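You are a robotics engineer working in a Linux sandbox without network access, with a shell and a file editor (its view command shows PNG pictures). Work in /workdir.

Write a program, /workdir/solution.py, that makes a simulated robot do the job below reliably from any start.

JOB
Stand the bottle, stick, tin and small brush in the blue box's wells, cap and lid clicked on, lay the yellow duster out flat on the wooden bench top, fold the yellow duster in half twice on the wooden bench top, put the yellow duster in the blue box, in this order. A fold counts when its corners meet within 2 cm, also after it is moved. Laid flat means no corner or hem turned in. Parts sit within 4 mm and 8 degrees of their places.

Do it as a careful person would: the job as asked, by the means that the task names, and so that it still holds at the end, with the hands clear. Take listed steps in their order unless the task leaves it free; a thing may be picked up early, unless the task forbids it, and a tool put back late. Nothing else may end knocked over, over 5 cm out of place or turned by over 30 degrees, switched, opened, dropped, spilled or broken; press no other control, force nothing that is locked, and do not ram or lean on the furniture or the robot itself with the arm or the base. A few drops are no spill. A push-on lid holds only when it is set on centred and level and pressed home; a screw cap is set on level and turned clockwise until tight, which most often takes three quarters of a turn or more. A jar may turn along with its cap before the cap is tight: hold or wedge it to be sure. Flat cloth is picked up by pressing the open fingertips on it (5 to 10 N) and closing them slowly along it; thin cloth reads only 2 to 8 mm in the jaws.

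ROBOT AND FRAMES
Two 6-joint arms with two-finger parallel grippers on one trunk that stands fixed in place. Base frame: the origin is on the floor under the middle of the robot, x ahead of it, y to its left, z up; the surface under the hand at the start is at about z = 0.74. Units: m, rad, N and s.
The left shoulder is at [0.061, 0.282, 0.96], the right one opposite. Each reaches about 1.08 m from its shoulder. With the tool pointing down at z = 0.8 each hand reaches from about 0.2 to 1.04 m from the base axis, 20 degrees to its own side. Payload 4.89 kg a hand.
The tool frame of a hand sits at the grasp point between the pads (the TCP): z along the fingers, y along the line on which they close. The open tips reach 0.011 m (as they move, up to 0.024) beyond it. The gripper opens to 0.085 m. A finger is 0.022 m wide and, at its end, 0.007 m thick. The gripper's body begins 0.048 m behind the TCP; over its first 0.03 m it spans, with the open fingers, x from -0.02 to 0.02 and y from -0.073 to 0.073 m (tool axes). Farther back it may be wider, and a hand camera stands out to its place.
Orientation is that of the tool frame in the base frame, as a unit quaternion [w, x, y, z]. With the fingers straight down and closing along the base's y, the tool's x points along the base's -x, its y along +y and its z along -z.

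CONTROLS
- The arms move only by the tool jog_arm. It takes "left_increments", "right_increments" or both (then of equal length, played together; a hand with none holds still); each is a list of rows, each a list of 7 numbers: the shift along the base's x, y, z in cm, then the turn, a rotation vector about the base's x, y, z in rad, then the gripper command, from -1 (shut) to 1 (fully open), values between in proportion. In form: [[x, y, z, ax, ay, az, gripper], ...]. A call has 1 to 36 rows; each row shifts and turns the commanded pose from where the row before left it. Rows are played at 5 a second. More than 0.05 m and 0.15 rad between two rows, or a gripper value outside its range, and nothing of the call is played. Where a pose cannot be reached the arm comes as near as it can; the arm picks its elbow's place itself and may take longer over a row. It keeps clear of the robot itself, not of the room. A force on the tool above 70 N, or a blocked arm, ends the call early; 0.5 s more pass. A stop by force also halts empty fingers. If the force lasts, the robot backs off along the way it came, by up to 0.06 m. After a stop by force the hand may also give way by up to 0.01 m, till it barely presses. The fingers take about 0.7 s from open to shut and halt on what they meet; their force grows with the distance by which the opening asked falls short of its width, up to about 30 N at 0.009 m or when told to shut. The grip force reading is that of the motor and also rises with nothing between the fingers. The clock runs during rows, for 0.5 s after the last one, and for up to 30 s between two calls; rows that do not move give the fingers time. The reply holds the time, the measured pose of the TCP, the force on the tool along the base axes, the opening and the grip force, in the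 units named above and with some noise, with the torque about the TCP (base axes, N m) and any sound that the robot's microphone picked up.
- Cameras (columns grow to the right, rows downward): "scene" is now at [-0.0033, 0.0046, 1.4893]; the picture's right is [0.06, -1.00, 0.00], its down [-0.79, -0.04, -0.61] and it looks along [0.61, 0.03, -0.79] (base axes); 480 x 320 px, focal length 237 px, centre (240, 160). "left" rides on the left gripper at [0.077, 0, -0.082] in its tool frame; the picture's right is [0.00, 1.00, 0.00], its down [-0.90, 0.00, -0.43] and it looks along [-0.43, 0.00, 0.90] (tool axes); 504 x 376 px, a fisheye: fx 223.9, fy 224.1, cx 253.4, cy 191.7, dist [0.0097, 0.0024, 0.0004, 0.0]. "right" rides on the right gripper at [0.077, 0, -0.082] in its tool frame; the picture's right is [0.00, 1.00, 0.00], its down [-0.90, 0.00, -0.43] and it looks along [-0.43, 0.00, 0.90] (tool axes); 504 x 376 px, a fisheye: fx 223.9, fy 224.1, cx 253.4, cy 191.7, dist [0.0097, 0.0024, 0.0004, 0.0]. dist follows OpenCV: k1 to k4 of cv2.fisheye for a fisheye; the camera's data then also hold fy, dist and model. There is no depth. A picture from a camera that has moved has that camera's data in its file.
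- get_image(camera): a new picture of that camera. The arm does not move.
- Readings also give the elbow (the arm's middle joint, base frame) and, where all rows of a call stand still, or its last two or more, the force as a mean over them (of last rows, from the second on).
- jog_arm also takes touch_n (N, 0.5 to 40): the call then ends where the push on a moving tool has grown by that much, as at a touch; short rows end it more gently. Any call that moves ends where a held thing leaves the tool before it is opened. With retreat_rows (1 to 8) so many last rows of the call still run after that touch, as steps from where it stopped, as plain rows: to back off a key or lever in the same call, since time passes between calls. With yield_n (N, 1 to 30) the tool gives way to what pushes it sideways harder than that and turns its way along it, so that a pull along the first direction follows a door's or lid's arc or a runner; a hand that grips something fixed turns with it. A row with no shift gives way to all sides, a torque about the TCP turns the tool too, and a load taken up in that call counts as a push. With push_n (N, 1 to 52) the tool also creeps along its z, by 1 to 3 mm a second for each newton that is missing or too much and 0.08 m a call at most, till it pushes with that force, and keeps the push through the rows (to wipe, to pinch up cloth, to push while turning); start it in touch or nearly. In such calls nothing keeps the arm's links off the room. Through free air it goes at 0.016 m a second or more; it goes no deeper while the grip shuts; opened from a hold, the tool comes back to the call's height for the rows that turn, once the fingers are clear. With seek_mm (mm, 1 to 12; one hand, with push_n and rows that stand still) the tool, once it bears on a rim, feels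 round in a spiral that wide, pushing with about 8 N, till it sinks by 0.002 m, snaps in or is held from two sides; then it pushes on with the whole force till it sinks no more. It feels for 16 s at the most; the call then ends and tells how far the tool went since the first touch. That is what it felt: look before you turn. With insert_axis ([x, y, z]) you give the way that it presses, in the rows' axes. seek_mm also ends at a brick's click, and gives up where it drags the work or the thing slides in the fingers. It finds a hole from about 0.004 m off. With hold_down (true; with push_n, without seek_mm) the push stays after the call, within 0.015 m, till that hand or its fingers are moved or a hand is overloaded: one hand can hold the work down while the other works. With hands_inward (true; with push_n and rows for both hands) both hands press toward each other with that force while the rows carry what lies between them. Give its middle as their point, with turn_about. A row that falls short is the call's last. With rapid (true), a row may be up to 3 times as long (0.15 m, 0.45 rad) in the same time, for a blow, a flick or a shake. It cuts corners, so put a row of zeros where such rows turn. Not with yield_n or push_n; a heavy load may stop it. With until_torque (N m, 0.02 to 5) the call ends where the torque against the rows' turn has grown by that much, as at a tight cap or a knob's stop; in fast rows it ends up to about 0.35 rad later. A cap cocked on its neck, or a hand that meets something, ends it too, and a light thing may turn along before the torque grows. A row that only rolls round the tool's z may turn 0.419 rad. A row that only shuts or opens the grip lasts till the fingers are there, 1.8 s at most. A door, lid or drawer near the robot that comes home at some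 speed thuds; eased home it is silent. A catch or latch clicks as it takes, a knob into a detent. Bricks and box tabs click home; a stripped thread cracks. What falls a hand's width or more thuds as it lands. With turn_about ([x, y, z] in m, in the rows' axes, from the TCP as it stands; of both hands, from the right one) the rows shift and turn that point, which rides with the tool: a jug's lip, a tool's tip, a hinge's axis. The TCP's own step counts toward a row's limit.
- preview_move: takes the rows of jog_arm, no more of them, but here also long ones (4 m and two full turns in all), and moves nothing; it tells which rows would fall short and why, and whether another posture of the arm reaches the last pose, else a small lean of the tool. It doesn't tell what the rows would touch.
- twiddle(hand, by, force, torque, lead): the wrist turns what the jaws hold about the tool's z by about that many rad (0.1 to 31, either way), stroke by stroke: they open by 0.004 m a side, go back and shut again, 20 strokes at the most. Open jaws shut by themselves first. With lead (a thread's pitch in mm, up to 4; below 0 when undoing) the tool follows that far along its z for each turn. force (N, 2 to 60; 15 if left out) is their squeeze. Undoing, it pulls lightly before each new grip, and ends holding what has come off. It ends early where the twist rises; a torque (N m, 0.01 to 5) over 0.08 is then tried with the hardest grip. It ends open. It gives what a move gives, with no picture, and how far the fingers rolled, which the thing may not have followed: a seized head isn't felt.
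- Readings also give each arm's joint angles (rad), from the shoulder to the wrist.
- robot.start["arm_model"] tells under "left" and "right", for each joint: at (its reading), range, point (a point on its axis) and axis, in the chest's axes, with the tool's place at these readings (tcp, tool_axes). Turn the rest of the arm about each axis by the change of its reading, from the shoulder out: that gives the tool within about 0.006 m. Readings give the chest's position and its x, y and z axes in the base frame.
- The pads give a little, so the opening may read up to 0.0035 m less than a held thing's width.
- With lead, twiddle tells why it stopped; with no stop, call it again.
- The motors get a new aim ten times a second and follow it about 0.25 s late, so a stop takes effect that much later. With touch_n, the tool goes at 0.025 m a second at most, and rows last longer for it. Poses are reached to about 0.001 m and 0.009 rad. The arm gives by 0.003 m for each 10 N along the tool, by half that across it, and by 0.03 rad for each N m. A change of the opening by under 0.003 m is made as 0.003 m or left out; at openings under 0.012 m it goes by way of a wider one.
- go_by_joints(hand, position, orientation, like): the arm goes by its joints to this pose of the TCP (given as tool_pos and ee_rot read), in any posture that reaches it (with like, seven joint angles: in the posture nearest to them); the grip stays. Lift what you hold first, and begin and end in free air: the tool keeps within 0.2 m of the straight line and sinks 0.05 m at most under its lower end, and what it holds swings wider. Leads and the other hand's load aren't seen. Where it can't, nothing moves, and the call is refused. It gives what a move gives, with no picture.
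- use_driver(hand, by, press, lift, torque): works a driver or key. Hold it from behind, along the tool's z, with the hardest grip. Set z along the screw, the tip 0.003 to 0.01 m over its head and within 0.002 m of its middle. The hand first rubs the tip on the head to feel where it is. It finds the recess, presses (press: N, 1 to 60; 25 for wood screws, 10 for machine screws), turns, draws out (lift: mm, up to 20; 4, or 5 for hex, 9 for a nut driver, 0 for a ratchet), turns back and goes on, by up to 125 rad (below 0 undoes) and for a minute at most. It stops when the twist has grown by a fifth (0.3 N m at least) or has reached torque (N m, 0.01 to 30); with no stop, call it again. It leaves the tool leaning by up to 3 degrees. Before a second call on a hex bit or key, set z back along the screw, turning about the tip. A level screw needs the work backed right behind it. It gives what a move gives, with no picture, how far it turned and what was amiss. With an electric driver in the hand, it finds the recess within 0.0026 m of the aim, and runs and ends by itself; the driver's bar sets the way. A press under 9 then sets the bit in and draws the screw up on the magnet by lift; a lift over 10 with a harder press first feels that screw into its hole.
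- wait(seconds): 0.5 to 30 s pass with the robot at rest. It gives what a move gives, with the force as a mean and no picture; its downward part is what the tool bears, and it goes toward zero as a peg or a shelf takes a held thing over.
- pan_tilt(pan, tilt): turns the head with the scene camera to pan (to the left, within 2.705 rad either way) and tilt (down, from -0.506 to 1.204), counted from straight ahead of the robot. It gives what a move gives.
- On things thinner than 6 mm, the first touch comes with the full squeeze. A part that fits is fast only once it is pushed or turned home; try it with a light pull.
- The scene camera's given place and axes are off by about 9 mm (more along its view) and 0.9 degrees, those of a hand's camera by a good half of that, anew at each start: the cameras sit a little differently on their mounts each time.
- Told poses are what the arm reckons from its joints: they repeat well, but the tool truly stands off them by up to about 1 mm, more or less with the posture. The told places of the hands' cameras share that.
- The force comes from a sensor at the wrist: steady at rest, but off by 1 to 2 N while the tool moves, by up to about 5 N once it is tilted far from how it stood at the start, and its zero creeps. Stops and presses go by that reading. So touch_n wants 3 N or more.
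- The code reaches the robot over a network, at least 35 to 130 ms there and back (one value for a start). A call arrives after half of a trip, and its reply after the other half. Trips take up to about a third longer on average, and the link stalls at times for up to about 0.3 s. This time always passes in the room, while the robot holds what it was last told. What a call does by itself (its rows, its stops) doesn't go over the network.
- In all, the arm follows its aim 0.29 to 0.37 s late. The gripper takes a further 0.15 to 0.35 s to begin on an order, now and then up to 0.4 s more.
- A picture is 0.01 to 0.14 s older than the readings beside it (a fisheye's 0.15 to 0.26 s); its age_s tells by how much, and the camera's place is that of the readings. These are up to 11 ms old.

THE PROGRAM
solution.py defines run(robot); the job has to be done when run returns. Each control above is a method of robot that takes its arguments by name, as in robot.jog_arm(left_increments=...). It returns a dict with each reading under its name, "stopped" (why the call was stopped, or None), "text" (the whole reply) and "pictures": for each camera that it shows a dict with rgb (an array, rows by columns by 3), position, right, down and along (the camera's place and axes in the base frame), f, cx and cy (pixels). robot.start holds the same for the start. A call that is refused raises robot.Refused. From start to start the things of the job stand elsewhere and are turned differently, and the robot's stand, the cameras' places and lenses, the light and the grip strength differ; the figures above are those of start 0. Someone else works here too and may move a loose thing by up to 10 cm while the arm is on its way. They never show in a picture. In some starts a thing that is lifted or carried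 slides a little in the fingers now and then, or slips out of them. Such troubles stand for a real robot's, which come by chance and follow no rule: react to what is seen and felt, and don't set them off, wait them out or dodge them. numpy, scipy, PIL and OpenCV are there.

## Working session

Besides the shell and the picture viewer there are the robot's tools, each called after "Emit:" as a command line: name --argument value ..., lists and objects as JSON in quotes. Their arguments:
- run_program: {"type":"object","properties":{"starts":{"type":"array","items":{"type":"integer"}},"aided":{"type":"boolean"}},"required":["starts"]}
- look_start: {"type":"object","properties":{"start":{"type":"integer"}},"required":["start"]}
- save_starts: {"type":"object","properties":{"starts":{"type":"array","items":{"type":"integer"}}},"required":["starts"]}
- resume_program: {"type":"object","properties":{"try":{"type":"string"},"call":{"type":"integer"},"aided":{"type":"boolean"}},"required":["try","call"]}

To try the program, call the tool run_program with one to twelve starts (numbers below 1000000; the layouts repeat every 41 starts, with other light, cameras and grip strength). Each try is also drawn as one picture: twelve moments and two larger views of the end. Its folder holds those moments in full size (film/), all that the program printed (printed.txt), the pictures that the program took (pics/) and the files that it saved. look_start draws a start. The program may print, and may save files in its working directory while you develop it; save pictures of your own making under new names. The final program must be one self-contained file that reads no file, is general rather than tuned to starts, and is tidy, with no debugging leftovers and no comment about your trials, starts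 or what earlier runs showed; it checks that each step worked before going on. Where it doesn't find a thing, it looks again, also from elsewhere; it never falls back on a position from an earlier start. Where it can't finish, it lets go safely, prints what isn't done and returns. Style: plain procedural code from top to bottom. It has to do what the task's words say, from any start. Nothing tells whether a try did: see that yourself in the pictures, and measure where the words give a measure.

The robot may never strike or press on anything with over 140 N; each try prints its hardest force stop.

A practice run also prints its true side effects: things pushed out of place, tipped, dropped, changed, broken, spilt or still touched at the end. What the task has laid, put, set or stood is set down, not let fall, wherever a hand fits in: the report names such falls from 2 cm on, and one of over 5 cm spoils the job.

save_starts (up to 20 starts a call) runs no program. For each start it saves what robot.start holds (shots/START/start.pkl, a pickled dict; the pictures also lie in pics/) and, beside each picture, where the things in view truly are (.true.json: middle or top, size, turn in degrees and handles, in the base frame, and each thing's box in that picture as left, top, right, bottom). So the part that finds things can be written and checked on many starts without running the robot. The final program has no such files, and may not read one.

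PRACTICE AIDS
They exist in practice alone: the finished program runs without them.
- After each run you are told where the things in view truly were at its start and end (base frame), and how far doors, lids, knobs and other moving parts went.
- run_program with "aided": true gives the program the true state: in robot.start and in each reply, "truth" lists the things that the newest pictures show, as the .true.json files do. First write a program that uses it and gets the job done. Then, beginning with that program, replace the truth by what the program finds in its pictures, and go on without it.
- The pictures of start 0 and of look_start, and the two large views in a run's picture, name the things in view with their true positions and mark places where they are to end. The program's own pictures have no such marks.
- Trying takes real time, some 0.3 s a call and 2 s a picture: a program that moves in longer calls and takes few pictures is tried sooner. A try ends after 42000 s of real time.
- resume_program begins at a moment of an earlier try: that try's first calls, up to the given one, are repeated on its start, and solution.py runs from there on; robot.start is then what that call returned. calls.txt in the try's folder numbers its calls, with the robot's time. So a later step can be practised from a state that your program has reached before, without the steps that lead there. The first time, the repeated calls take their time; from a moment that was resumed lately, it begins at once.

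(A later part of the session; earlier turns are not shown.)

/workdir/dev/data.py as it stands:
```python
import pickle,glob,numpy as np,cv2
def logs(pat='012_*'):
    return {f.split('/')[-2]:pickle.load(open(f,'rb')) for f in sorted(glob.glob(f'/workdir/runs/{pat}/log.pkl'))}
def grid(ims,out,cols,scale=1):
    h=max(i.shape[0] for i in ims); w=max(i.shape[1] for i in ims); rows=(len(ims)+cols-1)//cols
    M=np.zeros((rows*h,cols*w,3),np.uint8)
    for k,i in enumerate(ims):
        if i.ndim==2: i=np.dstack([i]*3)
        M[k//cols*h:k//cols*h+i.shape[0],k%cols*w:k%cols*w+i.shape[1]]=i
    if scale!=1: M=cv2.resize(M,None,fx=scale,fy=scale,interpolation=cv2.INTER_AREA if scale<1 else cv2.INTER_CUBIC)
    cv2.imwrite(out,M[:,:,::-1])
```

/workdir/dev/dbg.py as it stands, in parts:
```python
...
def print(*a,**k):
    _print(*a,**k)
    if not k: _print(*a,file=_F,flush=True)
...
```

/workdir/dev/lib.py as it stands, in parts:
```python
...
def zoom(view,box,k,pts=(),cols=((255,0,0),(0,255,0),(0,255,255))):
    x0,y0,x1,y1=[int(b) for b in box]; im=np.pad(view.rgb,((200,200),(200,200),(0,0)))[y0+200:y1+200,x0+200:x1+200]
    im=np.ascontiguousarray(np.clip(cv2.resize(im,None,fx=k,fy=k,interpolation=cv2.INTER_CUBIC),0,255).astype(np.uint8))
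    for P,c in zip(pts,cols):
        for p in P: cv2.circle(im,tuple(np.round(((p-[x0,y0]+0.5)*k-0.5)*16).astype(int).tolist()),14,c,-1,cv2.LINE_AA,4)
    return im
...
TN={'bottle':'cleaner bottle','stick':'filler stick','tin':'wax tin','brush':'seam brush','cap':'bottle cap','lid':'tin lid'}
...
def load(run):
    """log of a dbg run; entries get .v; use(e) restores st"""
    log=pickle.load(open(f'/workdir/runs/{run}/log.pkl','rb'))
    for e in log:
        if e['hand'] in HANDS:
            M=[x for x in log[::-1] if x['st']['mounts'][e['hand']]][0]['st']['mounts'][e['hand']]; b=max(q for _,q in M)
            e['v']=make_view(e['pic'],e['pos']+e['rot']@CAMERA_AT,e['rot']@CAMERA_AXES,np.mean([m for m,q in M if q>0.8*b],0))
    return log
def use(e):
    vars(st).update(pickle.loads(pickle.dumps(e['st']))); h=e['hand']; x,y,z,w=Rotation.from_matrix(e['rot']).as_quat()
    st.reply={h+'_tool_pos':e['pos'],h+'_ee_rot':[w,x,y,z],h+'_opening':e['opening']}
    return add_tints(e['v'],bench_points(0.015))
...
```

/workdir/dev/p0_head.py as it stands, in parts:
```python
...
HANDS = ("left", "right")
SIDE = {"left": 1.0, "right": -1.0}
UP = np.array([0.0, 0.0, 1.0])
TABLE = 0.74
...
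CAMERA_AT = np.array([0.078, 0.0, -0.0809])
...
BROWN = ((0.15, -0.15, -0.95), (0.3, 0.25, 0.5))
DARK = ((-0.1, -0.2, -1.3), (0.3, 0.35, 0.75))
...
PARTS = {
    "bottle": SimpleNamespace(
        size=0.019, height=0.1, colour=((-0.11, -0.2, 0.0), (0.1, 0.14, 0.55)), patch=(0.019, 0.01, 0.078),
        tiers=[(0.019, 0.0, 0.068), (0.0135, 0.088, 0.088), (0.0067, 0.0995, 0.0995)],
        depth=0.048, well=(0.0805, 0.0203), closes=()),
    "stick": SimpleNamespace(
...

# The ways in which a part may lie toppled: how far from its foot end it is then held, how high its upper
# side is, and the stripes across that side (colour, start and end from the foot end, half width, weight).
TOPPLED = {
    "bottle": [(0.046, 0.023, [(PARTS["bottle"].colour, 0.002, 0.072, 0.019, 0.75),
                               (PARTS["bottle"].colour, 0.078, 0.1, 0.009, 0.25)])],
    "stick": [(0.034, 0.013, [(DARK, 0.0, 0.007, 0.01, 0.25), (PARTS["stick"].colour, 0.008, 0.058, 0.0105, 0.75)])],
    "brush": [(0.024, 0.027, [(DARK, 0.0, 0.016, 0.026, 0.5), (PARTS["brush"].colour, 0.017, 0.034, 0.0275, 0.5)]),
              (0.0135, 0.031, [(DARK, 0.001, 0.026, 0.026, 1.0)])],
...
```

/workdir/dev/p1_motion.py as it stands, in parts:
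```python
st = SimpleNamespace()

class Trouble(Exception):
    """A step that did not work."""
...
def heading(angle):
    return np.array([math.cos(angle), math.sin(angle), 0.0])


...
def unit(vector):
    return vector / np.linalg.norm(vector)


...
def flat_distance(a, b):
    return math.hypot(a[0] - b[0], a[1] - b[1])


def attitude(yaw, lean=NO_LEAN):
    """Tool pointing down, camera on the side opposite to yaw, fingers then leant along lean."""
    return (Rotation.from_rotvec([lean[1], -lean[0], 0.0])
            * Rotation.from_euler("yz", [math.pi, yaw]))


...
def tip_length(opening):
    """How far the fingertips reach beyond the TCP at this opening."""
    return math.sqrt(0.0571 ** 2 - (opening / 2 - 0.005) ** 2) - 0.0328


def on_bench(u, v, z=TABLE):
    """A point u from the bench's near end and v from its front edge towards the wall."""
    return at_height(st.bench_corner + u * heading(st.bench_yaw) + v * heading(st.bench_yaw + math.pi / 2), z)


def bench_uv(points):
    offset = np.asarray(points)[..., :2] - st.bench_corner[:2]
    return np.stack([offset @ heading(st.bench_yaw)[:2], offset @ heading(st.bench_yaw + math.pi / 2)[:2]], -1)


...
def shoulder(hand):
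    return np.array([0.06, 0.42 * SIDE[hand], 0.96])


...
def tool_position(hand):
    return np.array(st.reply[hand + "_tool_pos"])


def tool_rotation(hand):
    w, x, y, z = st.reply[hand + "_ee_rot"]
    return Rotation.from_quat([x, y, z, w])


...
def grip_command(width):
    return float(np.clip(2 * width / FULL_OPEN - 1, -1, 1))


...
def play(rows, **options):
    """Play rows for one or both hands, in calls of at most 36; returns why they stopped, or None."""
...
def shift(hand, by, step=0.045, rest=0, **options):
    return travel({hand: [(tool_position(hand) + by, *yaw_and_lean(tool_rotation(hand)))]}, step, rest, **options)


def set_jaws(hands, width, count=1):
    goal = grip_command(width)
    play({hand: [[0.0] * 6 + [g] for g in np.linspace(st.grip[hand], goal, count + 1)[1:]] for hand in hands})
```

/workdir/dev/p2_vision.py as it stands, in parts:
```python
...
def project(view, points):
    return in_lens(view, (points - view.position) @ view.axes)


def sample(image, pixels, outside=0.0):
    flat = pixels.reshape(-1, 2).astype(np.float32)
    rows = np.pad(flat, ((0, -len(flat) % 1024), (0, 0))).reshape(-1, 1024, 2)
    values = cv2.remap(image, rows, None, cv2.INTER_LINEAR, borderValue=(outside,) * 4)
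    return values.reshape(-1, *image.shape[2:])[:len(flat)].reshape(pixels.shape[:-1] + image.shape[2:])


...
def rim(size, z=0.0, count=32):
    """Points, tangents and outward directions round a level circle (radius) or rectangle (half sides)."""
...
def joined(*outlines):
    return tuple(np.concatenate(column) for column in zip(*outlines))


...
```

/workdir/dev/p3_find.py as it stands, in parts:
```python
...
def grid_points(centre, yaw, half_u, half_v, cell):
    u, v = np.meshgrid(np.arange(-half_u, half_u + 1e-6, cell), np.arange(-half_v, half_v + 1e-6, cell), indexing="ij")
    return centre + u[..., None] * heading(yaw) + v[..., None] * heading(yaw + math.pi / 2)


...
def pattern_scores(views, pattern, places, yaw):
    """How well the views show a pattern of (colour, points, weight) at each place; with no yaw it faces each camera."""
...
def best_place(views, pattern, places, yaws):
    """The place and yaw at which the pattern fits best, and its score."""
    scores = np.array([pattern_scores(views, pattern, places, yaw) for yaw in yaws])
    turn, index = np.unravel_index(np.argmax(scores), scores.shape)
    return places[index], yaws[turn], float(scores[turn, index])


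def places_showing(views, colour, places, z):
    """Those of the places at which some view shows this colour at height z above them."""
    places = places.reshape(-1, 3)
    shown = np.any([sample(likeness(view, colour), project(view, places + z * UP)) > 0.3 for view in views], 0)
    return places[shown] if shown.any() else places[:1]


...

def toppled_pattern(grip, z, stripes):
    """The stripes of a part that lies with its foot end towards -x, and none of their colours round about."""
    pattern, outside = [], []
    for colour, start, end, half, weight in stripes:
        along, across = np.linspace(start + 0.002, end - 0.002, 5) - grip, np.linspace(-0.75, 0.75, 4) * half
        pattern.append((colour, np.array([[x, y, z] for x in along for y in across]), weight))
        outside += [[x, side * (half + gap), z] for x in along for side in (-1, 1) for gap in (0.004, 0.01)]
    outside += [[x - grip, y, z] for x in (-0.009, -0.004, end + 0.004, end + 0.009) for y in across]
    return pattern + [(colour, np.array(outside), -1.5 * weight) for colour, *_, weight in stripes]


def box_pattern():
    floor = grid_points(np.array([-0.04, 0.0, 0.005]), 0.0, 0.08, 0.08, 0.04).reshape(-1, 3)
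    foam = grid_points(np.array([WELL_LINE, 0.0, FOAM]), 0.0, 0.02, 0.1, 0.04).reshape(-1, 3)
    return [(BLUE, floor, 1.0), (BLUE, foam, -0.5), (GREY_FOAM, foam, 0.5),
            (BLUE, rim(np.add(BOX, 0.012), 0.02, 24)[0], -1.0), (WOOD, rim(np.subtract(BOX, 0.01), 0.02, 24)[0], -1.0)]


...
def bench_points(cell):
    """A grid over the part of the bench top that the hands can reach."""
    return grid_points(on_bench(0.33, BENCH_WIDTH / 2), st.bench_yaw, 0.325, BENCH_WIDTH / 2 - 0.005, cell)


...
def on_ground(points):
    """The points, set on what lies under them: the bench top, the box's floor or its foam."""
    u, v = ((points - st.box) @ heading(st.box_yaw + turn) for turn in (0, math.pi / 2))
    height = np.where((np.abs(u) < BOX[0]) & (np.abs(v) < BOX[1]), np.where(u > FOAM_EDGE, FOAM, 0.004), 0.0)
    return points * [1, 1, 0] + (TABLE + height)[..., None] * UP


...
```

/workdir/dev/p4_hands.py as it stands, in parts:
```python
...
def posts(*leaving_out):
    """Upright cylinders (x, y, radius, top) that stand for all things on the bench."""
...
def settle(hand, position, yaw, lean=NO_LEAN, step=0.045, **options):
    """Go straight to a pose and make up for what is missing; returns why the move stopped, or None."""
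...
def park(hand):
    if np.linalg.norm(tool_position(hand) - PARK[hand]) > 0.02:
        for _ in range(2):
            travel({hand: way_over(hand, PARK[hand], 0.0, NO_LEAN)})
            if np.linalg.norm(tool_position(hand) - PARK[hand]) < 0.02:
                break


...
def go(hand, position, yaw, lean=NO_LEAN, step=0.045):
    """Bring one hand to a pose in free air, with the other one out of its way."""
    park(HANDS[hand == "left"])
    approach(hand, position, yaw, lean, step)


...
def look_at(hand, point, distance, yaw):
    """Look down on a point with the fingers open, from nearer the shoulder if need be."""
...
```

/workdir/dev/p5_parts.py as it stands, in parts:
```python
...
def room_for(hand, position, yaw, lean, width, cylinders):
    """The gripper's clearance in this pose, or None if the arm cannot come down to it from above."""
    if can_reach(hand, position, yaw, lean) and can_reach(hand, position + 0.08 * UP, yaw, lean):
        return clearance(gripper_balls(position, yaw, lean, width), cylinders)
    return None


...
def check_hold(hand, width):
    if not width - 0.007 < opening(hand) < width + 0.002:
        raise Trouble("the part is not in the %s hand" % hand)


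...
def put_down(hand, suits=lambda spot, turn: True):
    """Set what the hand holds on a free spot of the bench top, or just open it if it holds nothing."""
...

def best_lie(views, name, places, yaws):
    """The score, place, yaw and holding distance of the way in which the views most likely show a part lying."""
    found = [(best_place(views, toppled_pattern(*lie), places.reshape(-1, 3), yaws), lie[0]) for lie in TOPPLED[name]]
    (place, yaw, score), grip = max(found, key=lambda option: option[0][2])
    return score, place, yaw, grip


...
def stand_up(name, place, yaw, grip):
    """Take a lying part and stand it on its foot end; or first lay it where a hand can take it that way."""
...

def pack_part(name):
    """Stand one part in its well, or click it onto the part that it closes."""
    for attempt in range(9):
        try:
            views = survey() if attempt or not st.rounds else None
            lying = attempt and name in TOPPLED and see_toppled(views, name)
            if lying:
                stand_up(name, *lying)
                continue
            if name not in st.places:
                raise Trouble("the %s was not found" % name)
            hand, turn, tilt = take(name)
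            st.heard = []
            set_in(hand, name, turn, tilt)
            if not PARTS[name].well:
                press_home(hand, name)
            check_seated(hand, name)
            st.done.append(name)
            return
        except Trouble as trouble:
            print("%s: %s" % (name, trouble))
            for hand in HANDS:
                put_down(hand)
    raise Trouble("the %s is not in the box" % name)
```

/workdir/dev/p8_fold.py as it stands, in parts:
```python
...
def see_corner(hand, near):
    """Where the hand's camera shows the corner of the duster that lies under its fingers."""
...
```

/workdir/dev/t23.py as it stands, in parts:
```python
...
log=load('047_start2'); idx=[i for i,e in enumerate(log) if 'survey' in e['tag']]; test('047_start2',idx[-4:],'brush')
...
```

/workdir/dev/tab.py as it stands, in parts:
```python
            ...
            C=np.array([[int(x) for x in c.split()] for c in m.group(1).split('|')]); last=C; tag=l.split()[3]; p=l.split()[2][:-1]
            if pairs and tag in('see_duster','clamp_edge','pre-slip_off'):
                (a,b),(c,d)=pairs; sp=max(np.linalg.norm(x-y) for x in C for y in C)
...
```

View /tmp/m.png

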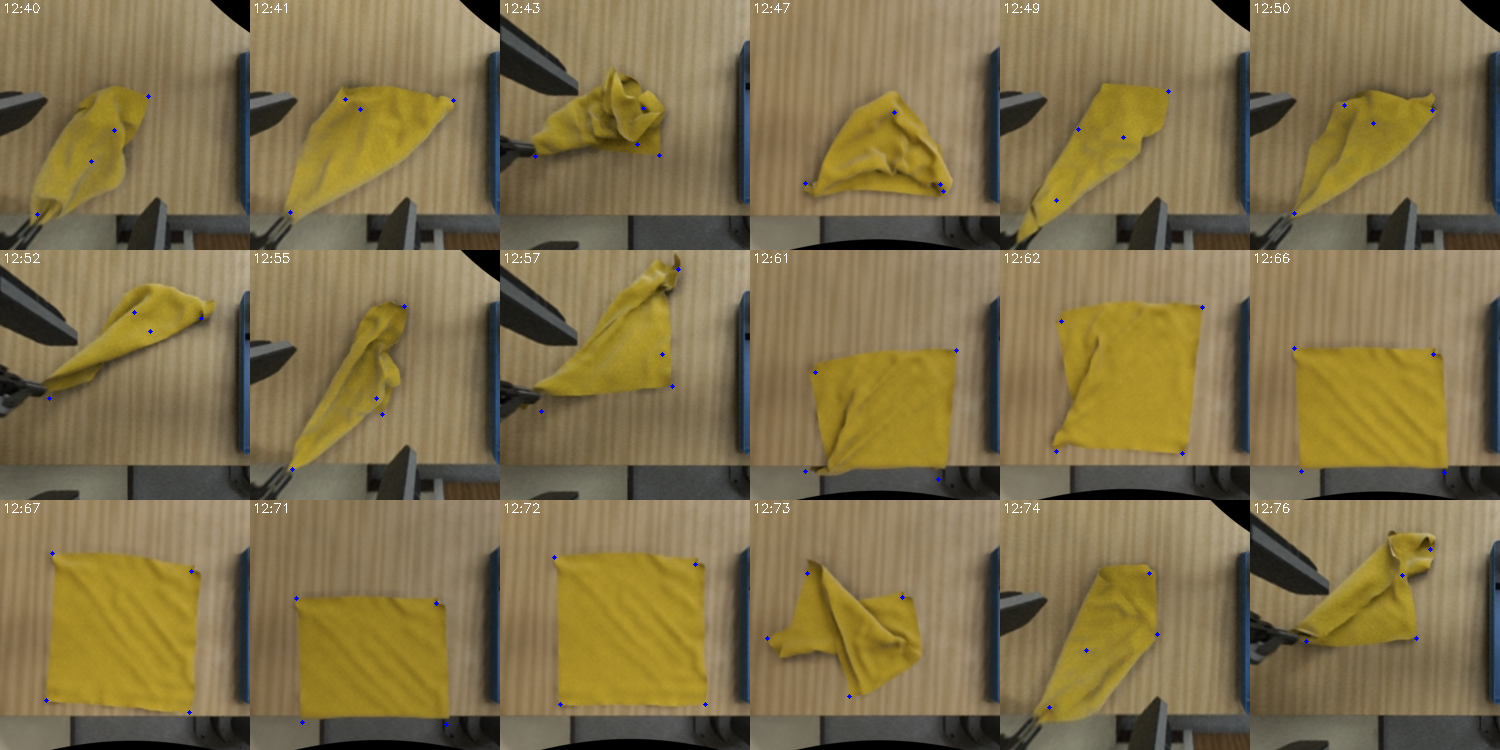

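```bash
cd /workdir/dev; L=""; for s in 6 7 8 11 14 15 16 19 21 23; do l=$(sed -n '1,/hang_over/p' ../runs/051_start$s/say.txt | grep see_duster | tail -2); echo "$l" | cut -c1-110 | sed "s/^/$s /; s/see_duster//"; L="$L 051s$s:$(echo "$l" | tail -2 | head -1 | sed 's/.* p\([0-9]*\)\].*/\1/')"; done; rm -f /tmp/m.png; python3 show.py -n 5 -s 310 -c 0.17,0.52,0.19 $L
```

```text
6 [313 600s p50]   23 376 3 | 22 675 1 | 334 673 1 | 333 360 1 open 0.96
6 [321 613s p51]   -14 375 -10 | -8 670 -12 | 296 670 1 | 293 361 1 open 0.95
7 [321 625s p49]   333 369 1 | 320 680 1 | 14 665 5 | 25 367 12 open 0.98
7 [329 638s p50]   295 370 1 | 293 672 1 | -15 676 2 | -15 370 4 open 0.97
8 [317 592s p48]   19 673 3 | 17 369 1 | 333 363 4 | 330 678 5 open 0.97
8 [325 605s p49]   -15 674 -1 | -15 365 -6 | 296 363 4 | 294 675 5 open 0.98
11 [264 510s p41]   328 363 5 | 327 675 1 | 20 675 1 | 14 370 1 open 0.98
11 [272 524s p42]   296 367 5 | 291 674 1 | -14 674 0 | -14 364 -8 open 0.98
14 [311 640s p48]   326 364 6 | 19 371 5 | 24 673 1 | 335 673 9 open 0.96
14 [319 654s p49]   291 366 5 | -16 367 -1 | -13 674 -2 | 297 672 9 open 0.97
15 [284 534s p48]   329 367 1 | 326 677 1 | 14 670 1 | 14 363 1 open 0.99
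15 [292 547s p49]   295 369 1 | 295 673 1 | -15 675 0 | -16 363 -8 open 0.97
16 [345 708s p53]   339 374 1 | 30 348 1 | 3 654 1 | 315 682 1 open 0.98
16 [353 722s p54]   291 367 1 | -17 369 -10 | -14 680 -7 | 297 674 1 open 0.98
19 [277 518s p43]   285 354 6 | -21 369 -1 | -4 681 1 | 304 662 1 open 0.99
19 [285 530s p44]   285 356 4 | -21 369 -1 | -12 679 0 | 298 664 1 open 0.98
21 [284 563s p44]   25 378 1 | 329 366 1 | 332 679 1 | 25 680 9 open 0.96
21 [292 577s p45]   -14 375 -5 | 291 366 1 | 296 674 1 | -11 684 6 open 0.96
23 [254 508s p37]   329 676 1 | 335 365 3 | 26 372 1 | 27 666 13 open 0.96
23 [262 522s p38]   295 668 1 | 294 364 3 | -10 372 -13 | -12 673 7 open 0.97
```

View /tmp/m.png

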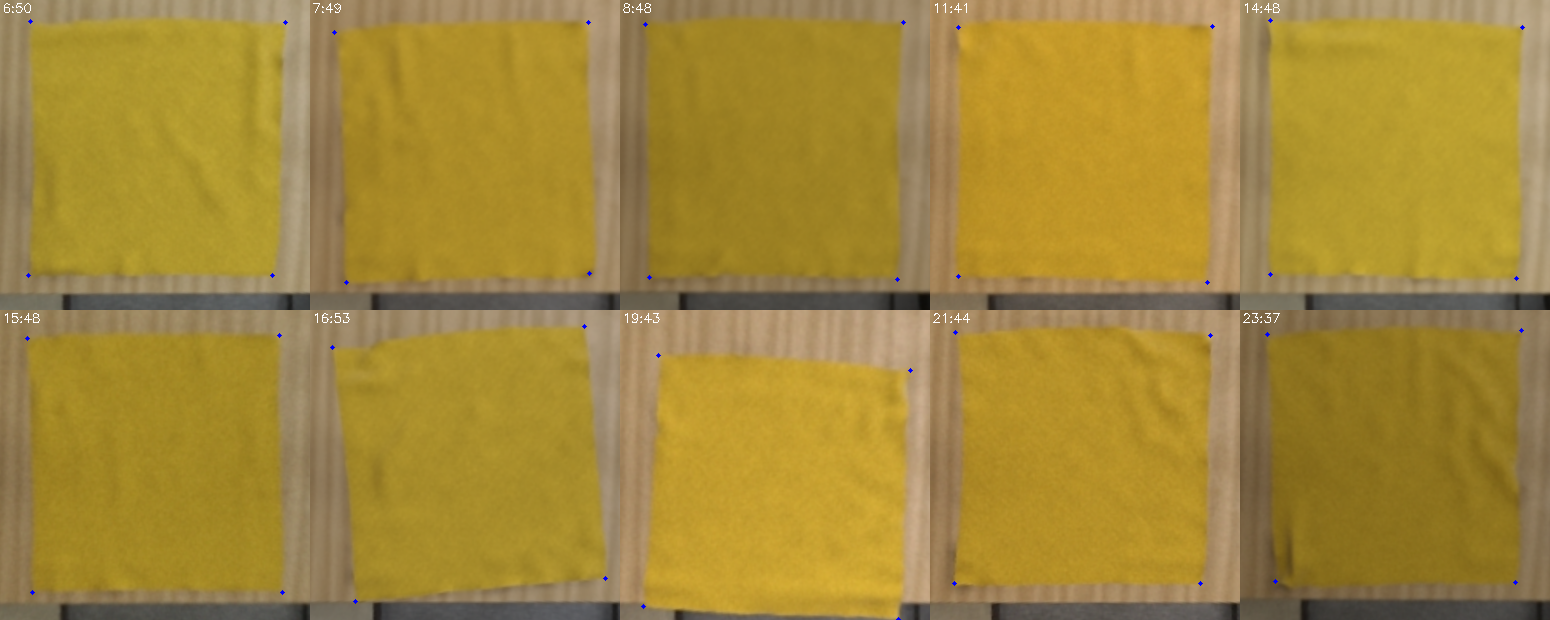

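```bash
cd /workdir/dev; cat t22.py; cat lib.py | head -40; grep -h 'see_corner' ../runs/051_start19/say.txt ../runs/051_start15/say.txt | cut -c1-110
```

```text
from lib import *
import lib
G=see_corner.__globals__
for r in sys.argv[1:]:
    for i,e in enumerate(load(r)):
        if 'see_corner' in e['tag']:
            v=use(e); h=e['hand']; G['look']=lambda h:v
            C=np.array([[*bench_uv(np.array(c)),c[2]-TABLE] for c in e['truth']['yellow duster']['own_corners']]); C=C[C[:,2]<0.02]
            tip=bench_uv(e['pos']); near=np.array([0.035,tip[1]+SIDE[h]*0.026])
            print(r,i,h,(1000*see_corner(h,near)).round(),(1000*C[np.abs(C[:,1]-near[1])<0.05]).round().tolist())
import glob,pickle,sys
for f in sorted(glob.glob('/workdir/dev/p[0-9]*.py')): exec(compile(open(f).read(),f,'exec'))
from data import logs,grid
np.set_printoptions(suppress=True,linewidth=170,precision=2)
st.mount={c:np.zeros(6) for c in ('left','right','scene')}
def start(s): return pickle.load(open(f'/workdir/shots/{s}/start.pkl','rb'))
def zoom(view,box,k,pts=(),cols=((255,0,0),(0,255,0),(0,255,255))):
    x0,y0,x1,y1=[int(b) for b in box]; im=np.pad(view.rgb,((200,200),(200,200),(0,0)))[y0+200:y1+200,x0+200:x1+200]
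    im=np.ascontiguousarray(np.clip(cv2.resize(im,None,fx=k,fy=k,interpolation=cv2.INTER_CUBIC),0,255).astype(np.uint8))
    for P,c in zip(pts,cols):
        for p in P: cv2.circle(im,tuple(np.round(((p-[x0,y0]+0.5)*k-0.5)*16).astype(int).tolist()),14,c,-1,cv2.LINE_AA,4)
    return im
BIAS=np.zeros(6)
def views(log):
    """entries get .v (calibrated view)"""
    M={}
    for h in HANDS:
        es=[e for e in log if e.get('hand')==h and e['opening']>0.084][:2]
        if es: M[h]=np.mean([find_mount(make_view(e['pic'],np.zeros(3),np.eye(3),np.zeros(6)))[0] for e in es],0)+BIAS
    for e in log:
        p=e['pic']
        if e.get('hand') in HANDS: e['v']=make_view(p,e['pos']+e['rot']@CAMERA_AT,e['rot']@CAMERA_AXES,M[e['hand']])
        else: e['v']=make_view(p,np.array(p['position']),np.array([p['right'],p['down'],p['along']]).T,np.zeros(6))
    return log
def setbench(T):
    b=T['wooden bench top']; st.bench_yaw=a=math.radians(b['yaw'])
    st.bench_corner=np.array(b['top'])-0.75*heading(a)-0.40*heading(a+math.pi/2)
def vlogs():
    import os
    if not os.path.exists('/tmp/vlogs.pkl'): pickle.dump({k:views(l) for k,l in logs().items()},open('/tmp/vlogs.pkl','wb'))
    return pickle.load(open('/tmp/vlogs.pkl','rb'))
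TN={'bottle':'cleaner bottle','stick':'filler stick','tin':'wax tin','brush':'seam brush','cap':'bottle cap','lid':'tin lid'}
def bench_pts(cell=0.02): return grid_points(on_bench(0.35,0.39),st.bench_yaw,0.345,0.38,cell)
def load(run):
    """log of a dbg run; entries get .v; use(e) restores st"""
    log=pickle.load(open(f'/workdir/runs/{run}/log.pkl','rb'))
    for e in log:
        if e['hand'] in HANDS:
            M=[x for x in log[::-1] if x['st']['mounts'][e['hand']]][0]['st']['mounts'][e['hand']]; b=max(q for _,q in M)
            e['v']=make_view(e['pic'],e['pos']+e['rot']@CAMERA_AT,e['rot']@CAMERA_AXES,np.mean([m for m,q in M if q>0.8*b],0))
[294 556s p46] see_corner left 29 666 45 353 9 | 82 370 51 | 84 677 48 | 28 664 6 open 0.54
[296 557s p47] see_corner right 42 362 45 353 9 | 82 370 51 | 84 677 48 | 28 664 6 open 0.55
[299 560s p48] see_corner left 30 667 45 353 9 | 72 367 38 | 54 664 33 | 28 664 6 open 0.53
[301 561s p49] see_corner right 42 362 45 353 9 | 72 367 38 | 54 664 33 | 28 664 6 open 0.53
[340 640s p55] see_corner left 48 551 80 556 51 | 84 551 48 | 48 534 1 | 53 550 1 open 0.26
[342 641s p56] see_corner right 54 399 80 556 51 | 84 551 48 | 48 534 1 | 53 550 1 open 0.26
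[345 643s p57] see_corner left 49 551 70 553 37 | 73 548 34 | 48 534 1 | 53 550 1 open 0.25
[347 644s p58] see_corner right 54 399 70 553 37 | 73 548 34 | 48 534 1 | 53 550 1 open 0.25
[301 571s p51] see_corner left 31 678 30 368 7 | 31 676 1 | 83 674 51 | 83 362 50 open 0.54
[303 572s p52] see_corner right 29 366 30 368 7 | 31 676 1 | 83 674 51 | 83 362 50 open 0.54
[306 575s p53] see_corner left 31 678 29 369 7 | 31 676 1 | 56 676 35 | 47 367 35 open 0.49
[308 576s p54] see_corner right 43 367 29 369 7 | 31 676 1 | 56 676 35 | 47 367 35 open 0.49
[347 657s p60] see_corner left 42 558 82 558 51 | 42 557 2 | 46 553 1 | 80 547 54 open 0.27
[349 658s p61] see_corner right 42 412 82 558 51 | 42 557 2 | 46 553 1 | 80 547 54 open 0.27
[352 660s p62] see_corner left 41 558 66 557 35 | 42 557 2 | 46 553 1 | 64 546 39 open 0.26
[354 661s p63] see_corner right 42 412 66 557 35 | 42 557 2 | 46 553 1 | 64 546 39 open 0.26
```

```bash
cd /workdir/dev; cat > t24.py <<'E'
from lib import *
G=see_corner.__globals__; ims=[]
for x in sys.argv[1:]:
    r,idx=x.split(':'); log=load(r.replace('s','_start'))
    for i in map(int,idx.split(',')):
        e=log[i]; v=use(e); h=e['hand']; G['look']=lambda h:v
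        C=np.array([[*bench_uv(np.array(c)),c[2]-TABLE] for c in e['truth']['yellow duster']['own_corners']])
        tip=bench_uv(e['pos']); near=np.array([0.035,tip[1]+SIDE[h]*0.026]); c=see_corner(h,near)
        pts=grid_points(on_bench(*near,TABLE+0.003),st.bench_yaw,0.06,0.06,0.0005)
        im=np.ascontiguousarray(np.clip(sample(v.rgb,project(v,pts))*1.3,0,255).astype(np.uint8))
        px=lambda p:(int((p[1]-near[1]+0.06)/0.0005),int((p[0]-near[0]+0.06)/0.0005))
        for t in C[C[:,2]<0.02]: cv2.circle(im,px(t),2,(0,0,255),-1)
        cv2.circle(im,px(c),2,(255,0,0),-1); im=np.ascontiguousarray(im[::-1,::-1]); cv2.putText(im,'%s:%d'%(r[4:],i),(2,12),0,0.42,(255,255,255)); ims.append(im)
while len(ims)%6: ims.append(ims[0]*0)
cv2.imwrite('/tmp/m.png',np.vstack([np.hstack(ims[k:k+6]) for k in range(0,len(ims),6)])[...,::-1])
E
rm -f /tmp/m.png; python3 t24.py 051s19:46,47,55,56 051s15:52,54,60,61 051s14:60,61 051s21:56,57 051s23:49,50 051s7:61,62 051s8:60,61
```

```text
(no output)
```

View /tmp/m.png

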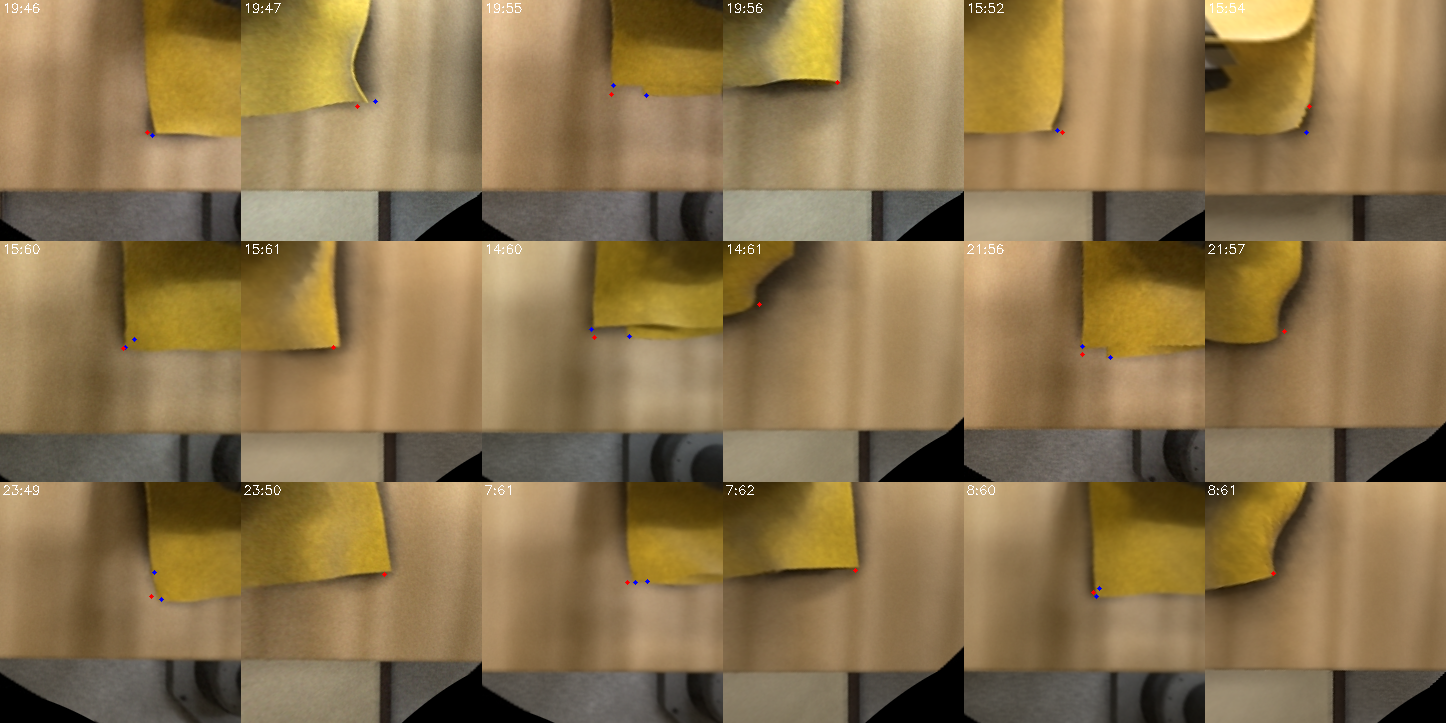

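```bash
cd /workdir/dev; grep -H "^[a-z]*: it slipped\|part is not in the\|Not done" ../runs/0[3-5]*/printed.txt | sed 's#../runs/##; s#/printed.txt##' | grep -v duster | uniq -c | cut -c1-100; ls ../runs | sed 's/_.*//' | uniq -c | tail -14 | tr '\n' ' '; sed -n 1,40p ../runs/051_start17/say.txt | cut -c1-140; python3 - <<'E'
from lib import *
log=load('051_start17')
for i,e in enumerate(log):
    t=e['truth'].get('bottle cap')
    if i>=16 and i<45: print(i,e['tag'][:22],t and (t['centre'],t['yaw'],t.get('tilt')))
print(t)
E
```

```text
      1 039_start0:Not done: the cap is not in the box
      1 044_start0:Not done: the hands did not get where they should
      1 044_start1:Not done: the hands did not get where they should
      1 044_start2:Not done: the hands did not get where they should
      1 044_start26:Not done: the hands did not get where they should
      3 044_start39:brush: the part is not in the right hand
      1 044_start39:Not done: the brush is not in the box
      1 047_start1:lid: it slipped out of the fingers
      2 047_start2:brush: it slipped out of the fingers
      2 047_start2:brush: the part is not in the right hand
      1 047_start2:brush: it slipped out of the fingers
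      1 047_start2:Not done: the brush is not in the box
      1 047_start39:stick: it slipped out of the fingers
      1 048_start10:tin: it slipped out of the fingers
      1 048_start13:Not done: the bottle is not in the box
      1 048_start2:bottle: it slipped out of the fingers
      1 048_start2:brush: it slipped out of the fingers
      1 048_start2:Not done: the brush is not in the box
      1 048_start39:stick: the part is not in the right hand
      1 048_start39:Not done: the stick is not in the box
      1 051_start17:cap: it slipped out of the fingers
      7 051_start17:cap: the part is not in the left hand
      1 051_start17:Not done: the cap is not in the box
      1 051_start21:bottle: it slipped out of the fingers
      1 038       4 039      12 040       1 041       1 042       6 043      12 044      12 045      12 046      12 047      12 048       1 049       1 050      12 051 start 17 variant 0
  [128] STOP stopped in row 7 (left hand): the held thing left the tool; the commanded pose is now the 
cap: it slipped out of the fingers
cap: the part is not in the left hand
cap: the part is not in the left hand
cap: the part is not in the left hand
cap: the part is not in the left hand
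  [270] STOP stopped in row 30 (left hand): it sank and bears again, or is held from two sides; the com
cap: the part is not in the left hand
cap: the cap did not go in
cap: the part is not in the left hand
cap: the part is not in the left hand
Not done: the cap is not in the box
16 take/pack_part ([0.942, 0.084, 0.753], 15.0, 0)
17 take/pack_part ([0.942, 0.084, 0.753], 15.0, 0)
18 set_in/pack_part ([0.942, 0.084, 0.753], 15.0, 0)
19 check_seated/pack_part ([0.942, 0.084, 0.753], 15.0, 0)
20 take/pack_part ([0.942, 0.084, 0.753], 15.0, 0)
21 take/pack_part ([0.942, 0.084, 0.753], 15.0, 0)
22 look_round/survey/pack ([0.874, 0.022, 0.757], 18.0, 90)
23 look_round/survey/pack ([0.874, 0.022, 0.757], 18.0, 90)
24 look_round/survey/pack ([0.874, 0.022, 0.757], 18.0, 90)
25 look_round/survey/pack ([0.874, 0.022, 0.757], 18.0, 90)
26 take/pack_part ([0.874, 0.022, 0.757], 18.0, 90)
27 take/pack_part ([0.874, 0.022, 0.757], 18.0, 90)
28 look_round/survey/pack ([0.876, 0.021, 0.757], 17.0, 90)
29 look_round/survey/pack ([0.876, 0.021, 0.757], 17.0, 90)
30 look_round/survey/pack ([0.876, 0.021, 0.757], 17.0, 90)
31 look_round/survey/pack ([0.876, 0.021, 0.757], 17.0, 90)
32 take/pack_part ([0.876, 0.021, 0.757], 17.0, 90)
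33 take/pack_part ([0.876, 0.021, 0.757], 17.0, 90)
34 look_round/survey/pack ([0.889, 0.024, 0.757], 16.0, 90)
35 look_round/survey/pack ([0.889, 0.024, 0.757], 16.0, 90)
36 look_round/survey/pack ([0.889, 0.024, 0.757], 16.0, 90)
37 look_round/survey/pack ([0.889, 0.024, 0.757], 16.0, 90)
38 take/pack_part ([0.889, 0.024, 0.757], 16.0, 90)
39 take/pack_part ([0.889, 0.024, 0.757], 16.0, 90)
40 look_round/survey/pack ([0.889, 0.023, 0.757], 14.0, 90)
41 look_round/survey/pack ([0.889, 0.023, 0.757], 14.0, 90)
42 look_round/survey/pack ([0.889, 0.023, 0.757], 14.0, 90)
43 look_round/survey/pack ([0.889, 0.023, 0.757], 14.0, 90)
44 take/pack_part ([0.889, 0.023, 0.757], 14.0, 90)
{'name': 'bottle cap', 'centre': [0.745, 0.002, 0.757], 'size': [0.034, 0.034, 0.027], 'yaw': 165.0, 'tilt': 90, 'foot_top_z': [0.733, 0.782]}
```

```bash
cd /workdir/dev; cat > zp.py <<'E'
# zp.py NAME half run:idx,.. : raw crops round a part
from lib import *
name=sys.argv[1]; H=float(sys.argv[2]); ims=[]
for x in sys.argv[3:]:
    r,idx=x.split(':'); log=load(r.replace('s','_start'))
    for i in map(int,idx.split(',')):
        e=log[i]; v=use(e); t=e['truth'][TN[name]]; c=np.array(t['centre']); p=project(v,c); h=max(12,int(H*224/np.linalg.norm(c-v.position)))
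        im=cv2.resize(zoom(v,(p[0]-h,p[1]-h,p[0]+h,p[1]+h),4),(200,200),interpolation=cv2.INTER_AREA); cv2.putText(im,'%s:%d t%s y%d'%(r[4:],i,t['tilt'],t['yaw']),(2,12),0,0.42,(255,255,255)); ims.append(im)
while len(ims)%7 and len(ims)>7: ims.append(ims[0]*0)
cv2.imwrite('/tmp/m.png',np.vstack([np.hstack(ims[k:k+7]) for k in range(0,len(ims),7)])[...,::-1])
E
rm -f /tmp/m.png; python3 zp.py cap 0.04 051s17:0,1,20,21,22,23,24,26,27,33,39,45,51,57; cp /tmp/m.png /tmp/a.png;  python3 zp.py tin 0.045 051s17:0,1,2,12,13 051s19:12,13; cp /tmp/m.png /tmp/b.png; python3 zp.py lid 0.045 051s19:0,1,2,24,25,26,27;  python3 -c "
import cv2,numpy as np
cv2.imwrite('/tmp/m.png',np.vstack([cv2.imread('/tmp/%s.png'%x) for x in 'abm']))"
```

```text
(no output)
```

View /tmp/m.png

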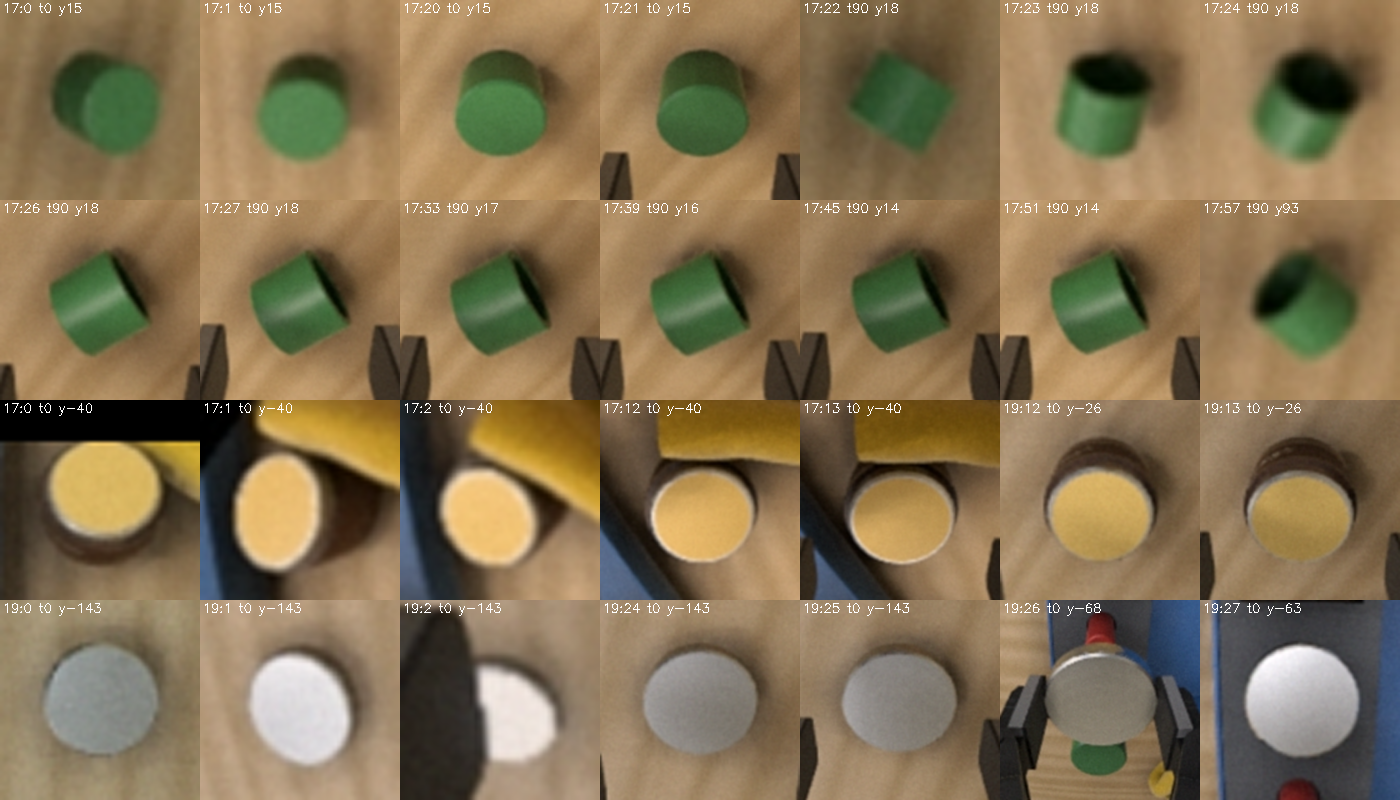

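```bash
cd /workdir/dev; mkdir -p v051; cp p[0-9]*.py v051/; python3 - <<'E'
import re
def sub(f,a,b,n=1):
    s=open(f).read(); assert s.count(a)>=1,(f,a); open(f,'w').write(s.replace(a,b) if n==0 else s.replace(a,b,n))
def between(f,a,b,new):
    s=open(f).read(); i=s.index(a); j=s.index(b,i); open(f,'w').write(s[:i]+new+s[j:])
between('p0_head.py','# The ways in which a part may lie toppled','st = SimpleNamespace()','''# For a part that has toppled: how far from its foot it is held, its foot's colour, and the bands
# (colour, radius or half sides, start, end) that lead from there to its top.
SKINS = {
    "bottle": (0.046, PARTS["bottle"].colour, [(PARTS["bottle"].colour, 0.019, 0.0, 0.074),
                                               (PARTS["bottle"].colour, 0.008, 0.08, 0.1)]),
    "stick": (0.034, DARK, [(DARK, 0.0105, 0.0, 0.007), (PARTS["stick"].colour, 0.0105, 0.007, 0.058)]),
    "tin": (0.024, BROWN, [(BROWN, 0.024, 0.0, 0.03), (PARTS["lid"].colour, 0.022, 0.03, 0.038)]),
    "brush": (0.024, DARK, [(DARK, (0.026, 0.012), 0.0, 0.016), (PARTS["brush"].colour, (0.0275, 0.0135), 0.016, 0.034)]),
    "cap": (0.018, DARK, [(PARTS["cap"].colour, 0.017, 0.0, 0.027)]),
}

''')
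between('p3_find.py','def toppled_pattern(','def box_pattern(','''def ways_to_lie(name):
    """The ways in which a part may rest, as patches (colour, points, normals) round the place at which to hold it."""
    grip, foot_colour, bands = SKINS[name]
    patches = []
    for colour, size, low, high in bands:
        rings = [rim(size, z, 16) for z in np.linspace(low + 0.001, high - 0.001, 2 + int((high - low) / 0.012))]
        patches.append((colour, *joined(*rings)[::2]))
    for colour, size, z, side in ((foot_colour, bands[0][1], 0.0, -1), (PARTS[name].colour, bands[-1][1], high, 1)):
        points = np.concatenate([rim(np.multiply(size, share), z, 8)[0] for share in (0.4, 0.75)])
        patches.append((colour, points, np.tile(side * UP, (len(points), 1))))
    lies = []
    for spin, tilt in [(1, 0), (1, 1), (1, 2)] + [(0, 1)] * (name == "brush"):
        turn = Rotation.from_euler("zy", [spin * math.pi / 2, tilt * math.pi / 2])
        points = turn.apply(np.concatenate([patch[1] for patch in patches]))
        origin, size = np.array([grip * (tilt == 1), 0.0, points[:, 2].min()]), np.ptp(points, axis=0)
        lies.append(SimpleNamespace(
            upright=tilt == 0, grip=grip if tilt == 1 else size[0] / 2, width=size[1], height=size[2],
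            patches=[(colour, turn.apply(points) - origin, turn.apply(normals)) for colour, points, normals in patches]))
    return lies


def lie_pattern(lie, to_eye):
    """The colours that a resting part shows in this direction, and none of them round about."""
    across = unit(np.cross(to_eye, [0.6, 0.8, 0.0]))
    plane = np.array([across, np.cross(to_eye, across)])
    points = np.concatenate([patch[1] for patch in lie.patches])
    ways = rim(1.0, 0.0, 20)[2][:, :2] @ plane
    outermost = points[np.argmax(points @ ways.T, 0)]
    outermost = (2 * outermost + np.roll(outermost, 1, 0)) / 3
    ring = np.concatenate([outermost + gap * ways for gap in (0.005, 0.01)])
    shown = [(colour, points[normals @ to_eye > 0.3]) for colour, points, normals in lie.patches]
    colours = {colour: np.concatenate([points for same, points in shown if same == colour]) for colour, _ in shown}
    weights = {colour: math.sqrt(len(points)) for colour, points in colours.items() if len(points)}
    return [(colour, points, sign * weight / sum(weights.values()))
            for colour, weight in weights.items() for points, sign in ((colours[colour], 1.0), (ring, -1.5))]


''')
between('p5_parts.py','def best_lie(','def pack_part(','''def best_lie(views, lies, places, yaws):
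    """The score, lie, place and yaw that fit the views best, for places that lie close together."""
    places, options = places.reshape(-1, 3), []
    for lie in lies:
        for yaw in yaws:
            back = Rotation.from_euler("z", -yaw)
            scores = np.mean([pattern_scores([view], lie_pattern(lie, back.apply(unit(view.position - places.mean(0)))),
                                             places, yaw) for view in views], 0)
            options.append((scores.max(), lie, places[np.argmax(scores)], yaw))
    return max(options, key=lambda option: option[0])


def see_toppled(views, name):
    """For a part that has toppled: its lie, where to hold it and the yaw from its foot end to there; else None."""
    lies, yaws = ways_to_lie(name), np.arange(24) * math.pi / 12
    places, found = on_ground(bench_points(0.006).reshape(-1, 3)), []
    for mistake in st.mistakes[name][-2:]:
        places = places[np.hypot(*(places - mistake)[:, :2].T) > 0.03 * (st.rounds % 2)]
    for lie in lies[1:]:
        pattern = lie_pattern(lie, UP)
        colour = max(pattern, key=lambda item: item[2])[0]
        found.append(best_place(views, pattern, places_showing(views, colour, places, 0.8 * lie.height), yaws[::2]))
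    place, _, score = max(found, key=lambda option: option[2])
    if score < 0.2:
        return None
    hand = min(HANDS, key=lambda hand: flat_distance(shoulder(hand), place))
    park(HANDS[hand == "left"])
    close = look_at(hand, place + 0.02 * heading(st.bench_yaw), 0.15, st.bench_yaw)
    _, lie, place, yaw = best_lie([close], lies, grid_points(place, 0.0, 0.036, 0.036, 0.003), yaws)
    if name == "cap":
        _, lie, place, yaw = best_lie(views + [close] * 2, lies, grid_points(place, 0.0, 0.012, 0.012, 0.003), yaws)
    score, lie, place, yaw = best_lie([close], [lie], grid_points(place, 0.0, 0.004, 0.004, 0.001),
                                      yaw + np.linspace(-0.2, 0.2, 9))
    if score < 0.4 and not lie.upright:
        st.mistakes[name].append(place)
    return None if score < 0.4 or lie.upright else (lie, place, yaw)


def toppled_grasp(name, lie, place, yaw, to_tip):
    """A hand and its pose that take a toppled part, or None; to tip it, the fingers must point well towards its foot end."""
    cylinders = posts(name, "duster")
    for tilt in (0.8, 0.7, 0.9, 0.6, 1.0) if to_tip else sorted(np.arange(-9, 6) / 10, key=abs):
        lean = -tilt * heading(yaw)[:2]
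        contact = place + max(0.004 + 0.006 * math.cos(tilt) + 0.011 * abs(math.sin(tilt)), lie.height / 2 - 0.004) * UP
        for facing in (yaw, yaw + math.pi):
            position = contact - attitude(facing, lean).apply([0, 0, tip_length(lie.width) - 0.006])
            camera_above_foot = (position + attitude(facing, lean).apply(CAMERA_AT) - place) @ heading(yaw) + lie.grip
            for hand in HANDS:
                room = room_for(hand, position, facing, lean, lie.width + 0.016, cylinders)
                if room is not None and room > 0.002 and (camera_above_foot > 0.04 or not to_tip):
                    return hand, position, facing, lean
    return None


def tip_up(name, lie, place, yaw):
    """Take a toppled part and stand it on its foot end; or first lay it where a hand can take it that way."""
    direct = toppled_grasp(name, lie, place, yaw, True)
    grasp = direct or toppled_grasp(name, lie, place, yaw, False)
    if grasp is None:
        raise Trouble("there is no way to take hold of the toppled %s" % name)
    hand, position, facing, lean = grasp
    st.grip[hand] = grip_command(lie.width + 0.016)
    go(hand, position + 0.05 * UP, facing, lean)
    settle(hand, position, facing, lean, 0.005, touch_n=8)
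    set_jaws([hand], lie.width - 0.002)
    play({hand: [[0.0] * 6 + [-1.0]] * 2})
    check_hold(hand, lie.width + 0.001)
    foot, rotation = place, Rotation.from_euler("z", yaw)
    if direct:
        foot = place + lie.height / 2 * UP - lie.grip * heading(yaw)
        rotation = Rotation.from_euler("zyz", [math.pi / 2, math.pi / 2, yaw])
    to_tool = tool_rotation(hand).inv()
    st.load[hand] = name, to_tool.apply(foot - tool_position(hand)) * [1, 0, 1], to_tool * rotation
    shift(hand, 0.08 * UP, 0.02)
    put_down(hand, lambda spot, turn: direct or toppled_grasp(name, lie, spot, yaw + turn, True))


''')
sub('p5_parts.py','''            lying = attempt and name in TOPPLED and see_toppled(views, name)
            if lying:
                stand_up(name, *lying)''','''            toppled = attempt and name in SKINS and see_toppled(views, name)
            if toppled:
                tip_up(name, *toppled)''')
sub('p5_parts.py','for attempt in range(9):','for attempt in range(12):')
E
cat > t23.py <<'E'
from lib import *
import time
G=see_toppled.__globals__
def test(r,idx,close,name):
    log=load(r); c=use(log[close]); views=[use(log[i]) for i in idx]; T=log[idx[-1]]['truth'][TN[name]]; st.mistakes[name]=[]
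    G['park']=lambda h:None; G['look_at']=lambda h,p,d,y:(print('  coarse err',(1000*(p-0.02*heading(st.bench_yaw)-T['centre'])[:2]).round(),end=' '),c)[1]
    G['best_lie']=lambda *a:(lambda r:(print('[%.2f h%.0f]'%(r[0],1000*r[1].height),end=' '),r)[1])(BL(*a))
    G['best_place']=lambda *a:(lambda r:(print('c%.2f'%r[2],end=' '),r)[1])(BP(*a))
    t=time.time(); print(r,name,end=' '); o=see_toppled(views,name)
    print(o and (round(o[0].height,3),(1000*(o[1]-T['centre'])[:2]).round().tolist(),round(math.degrees(o[2]))),'true',T['yaw'],T['tilt'],'%.0fs'%(time.time()-t))
BL=best_lie; BP=best_place
if __name__=='__main__':
    test('051_start17',[22,23,24,25],26,'cap'); test('051_start17',[0,1,2,3],20,'cap')
    test('048_start2',[25,26,27,28],29,'brush'); test('051_start17',[0,1,2,3],12,'tin'); test('051_start17',[0,1,2,3],4,'bottle'); test('051_start17',[0,1,2,3],8,'stick'); test('051_start17',[0,1,2,3],16,'brush')
E
python3 t23.py
```

```text
051_start17 cap Traceback (most recent call last):
  File "<stdin>", line 6, in <module>
  File "<stdin>", line 5, in between
ValueError: substring not found
Traceback (most recent call last):
  File "/workdir/dev/t23.py", line 13, in <module>
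    test('051_start17',[22,23,24,25],26,'cap'); test('051_start17',[0,1,2,3],20,'cap')
    ~~~~^^^^^^^^^^^^^^^^^^^^^^^^^^^^^^^^^^^^^^
  File "/workdir/dev/t23.py", line 9, in test
    t=time.time(); print(r,name,end=' '); o=see_toppled(views,name)
                                            ~~~~~~~~~~~^^^^^^^^^^^^
  File "/workdir/dev/p5_parts.py", line 273, in see_toppled
    places = np.concatenate([places_showing(views, stripes[-1][0], places, z) for _, z, stripes in TOPPLED[name]])
                                                                                                   ~~~~~~~^^^^^^
KeyError: 'cap'
```

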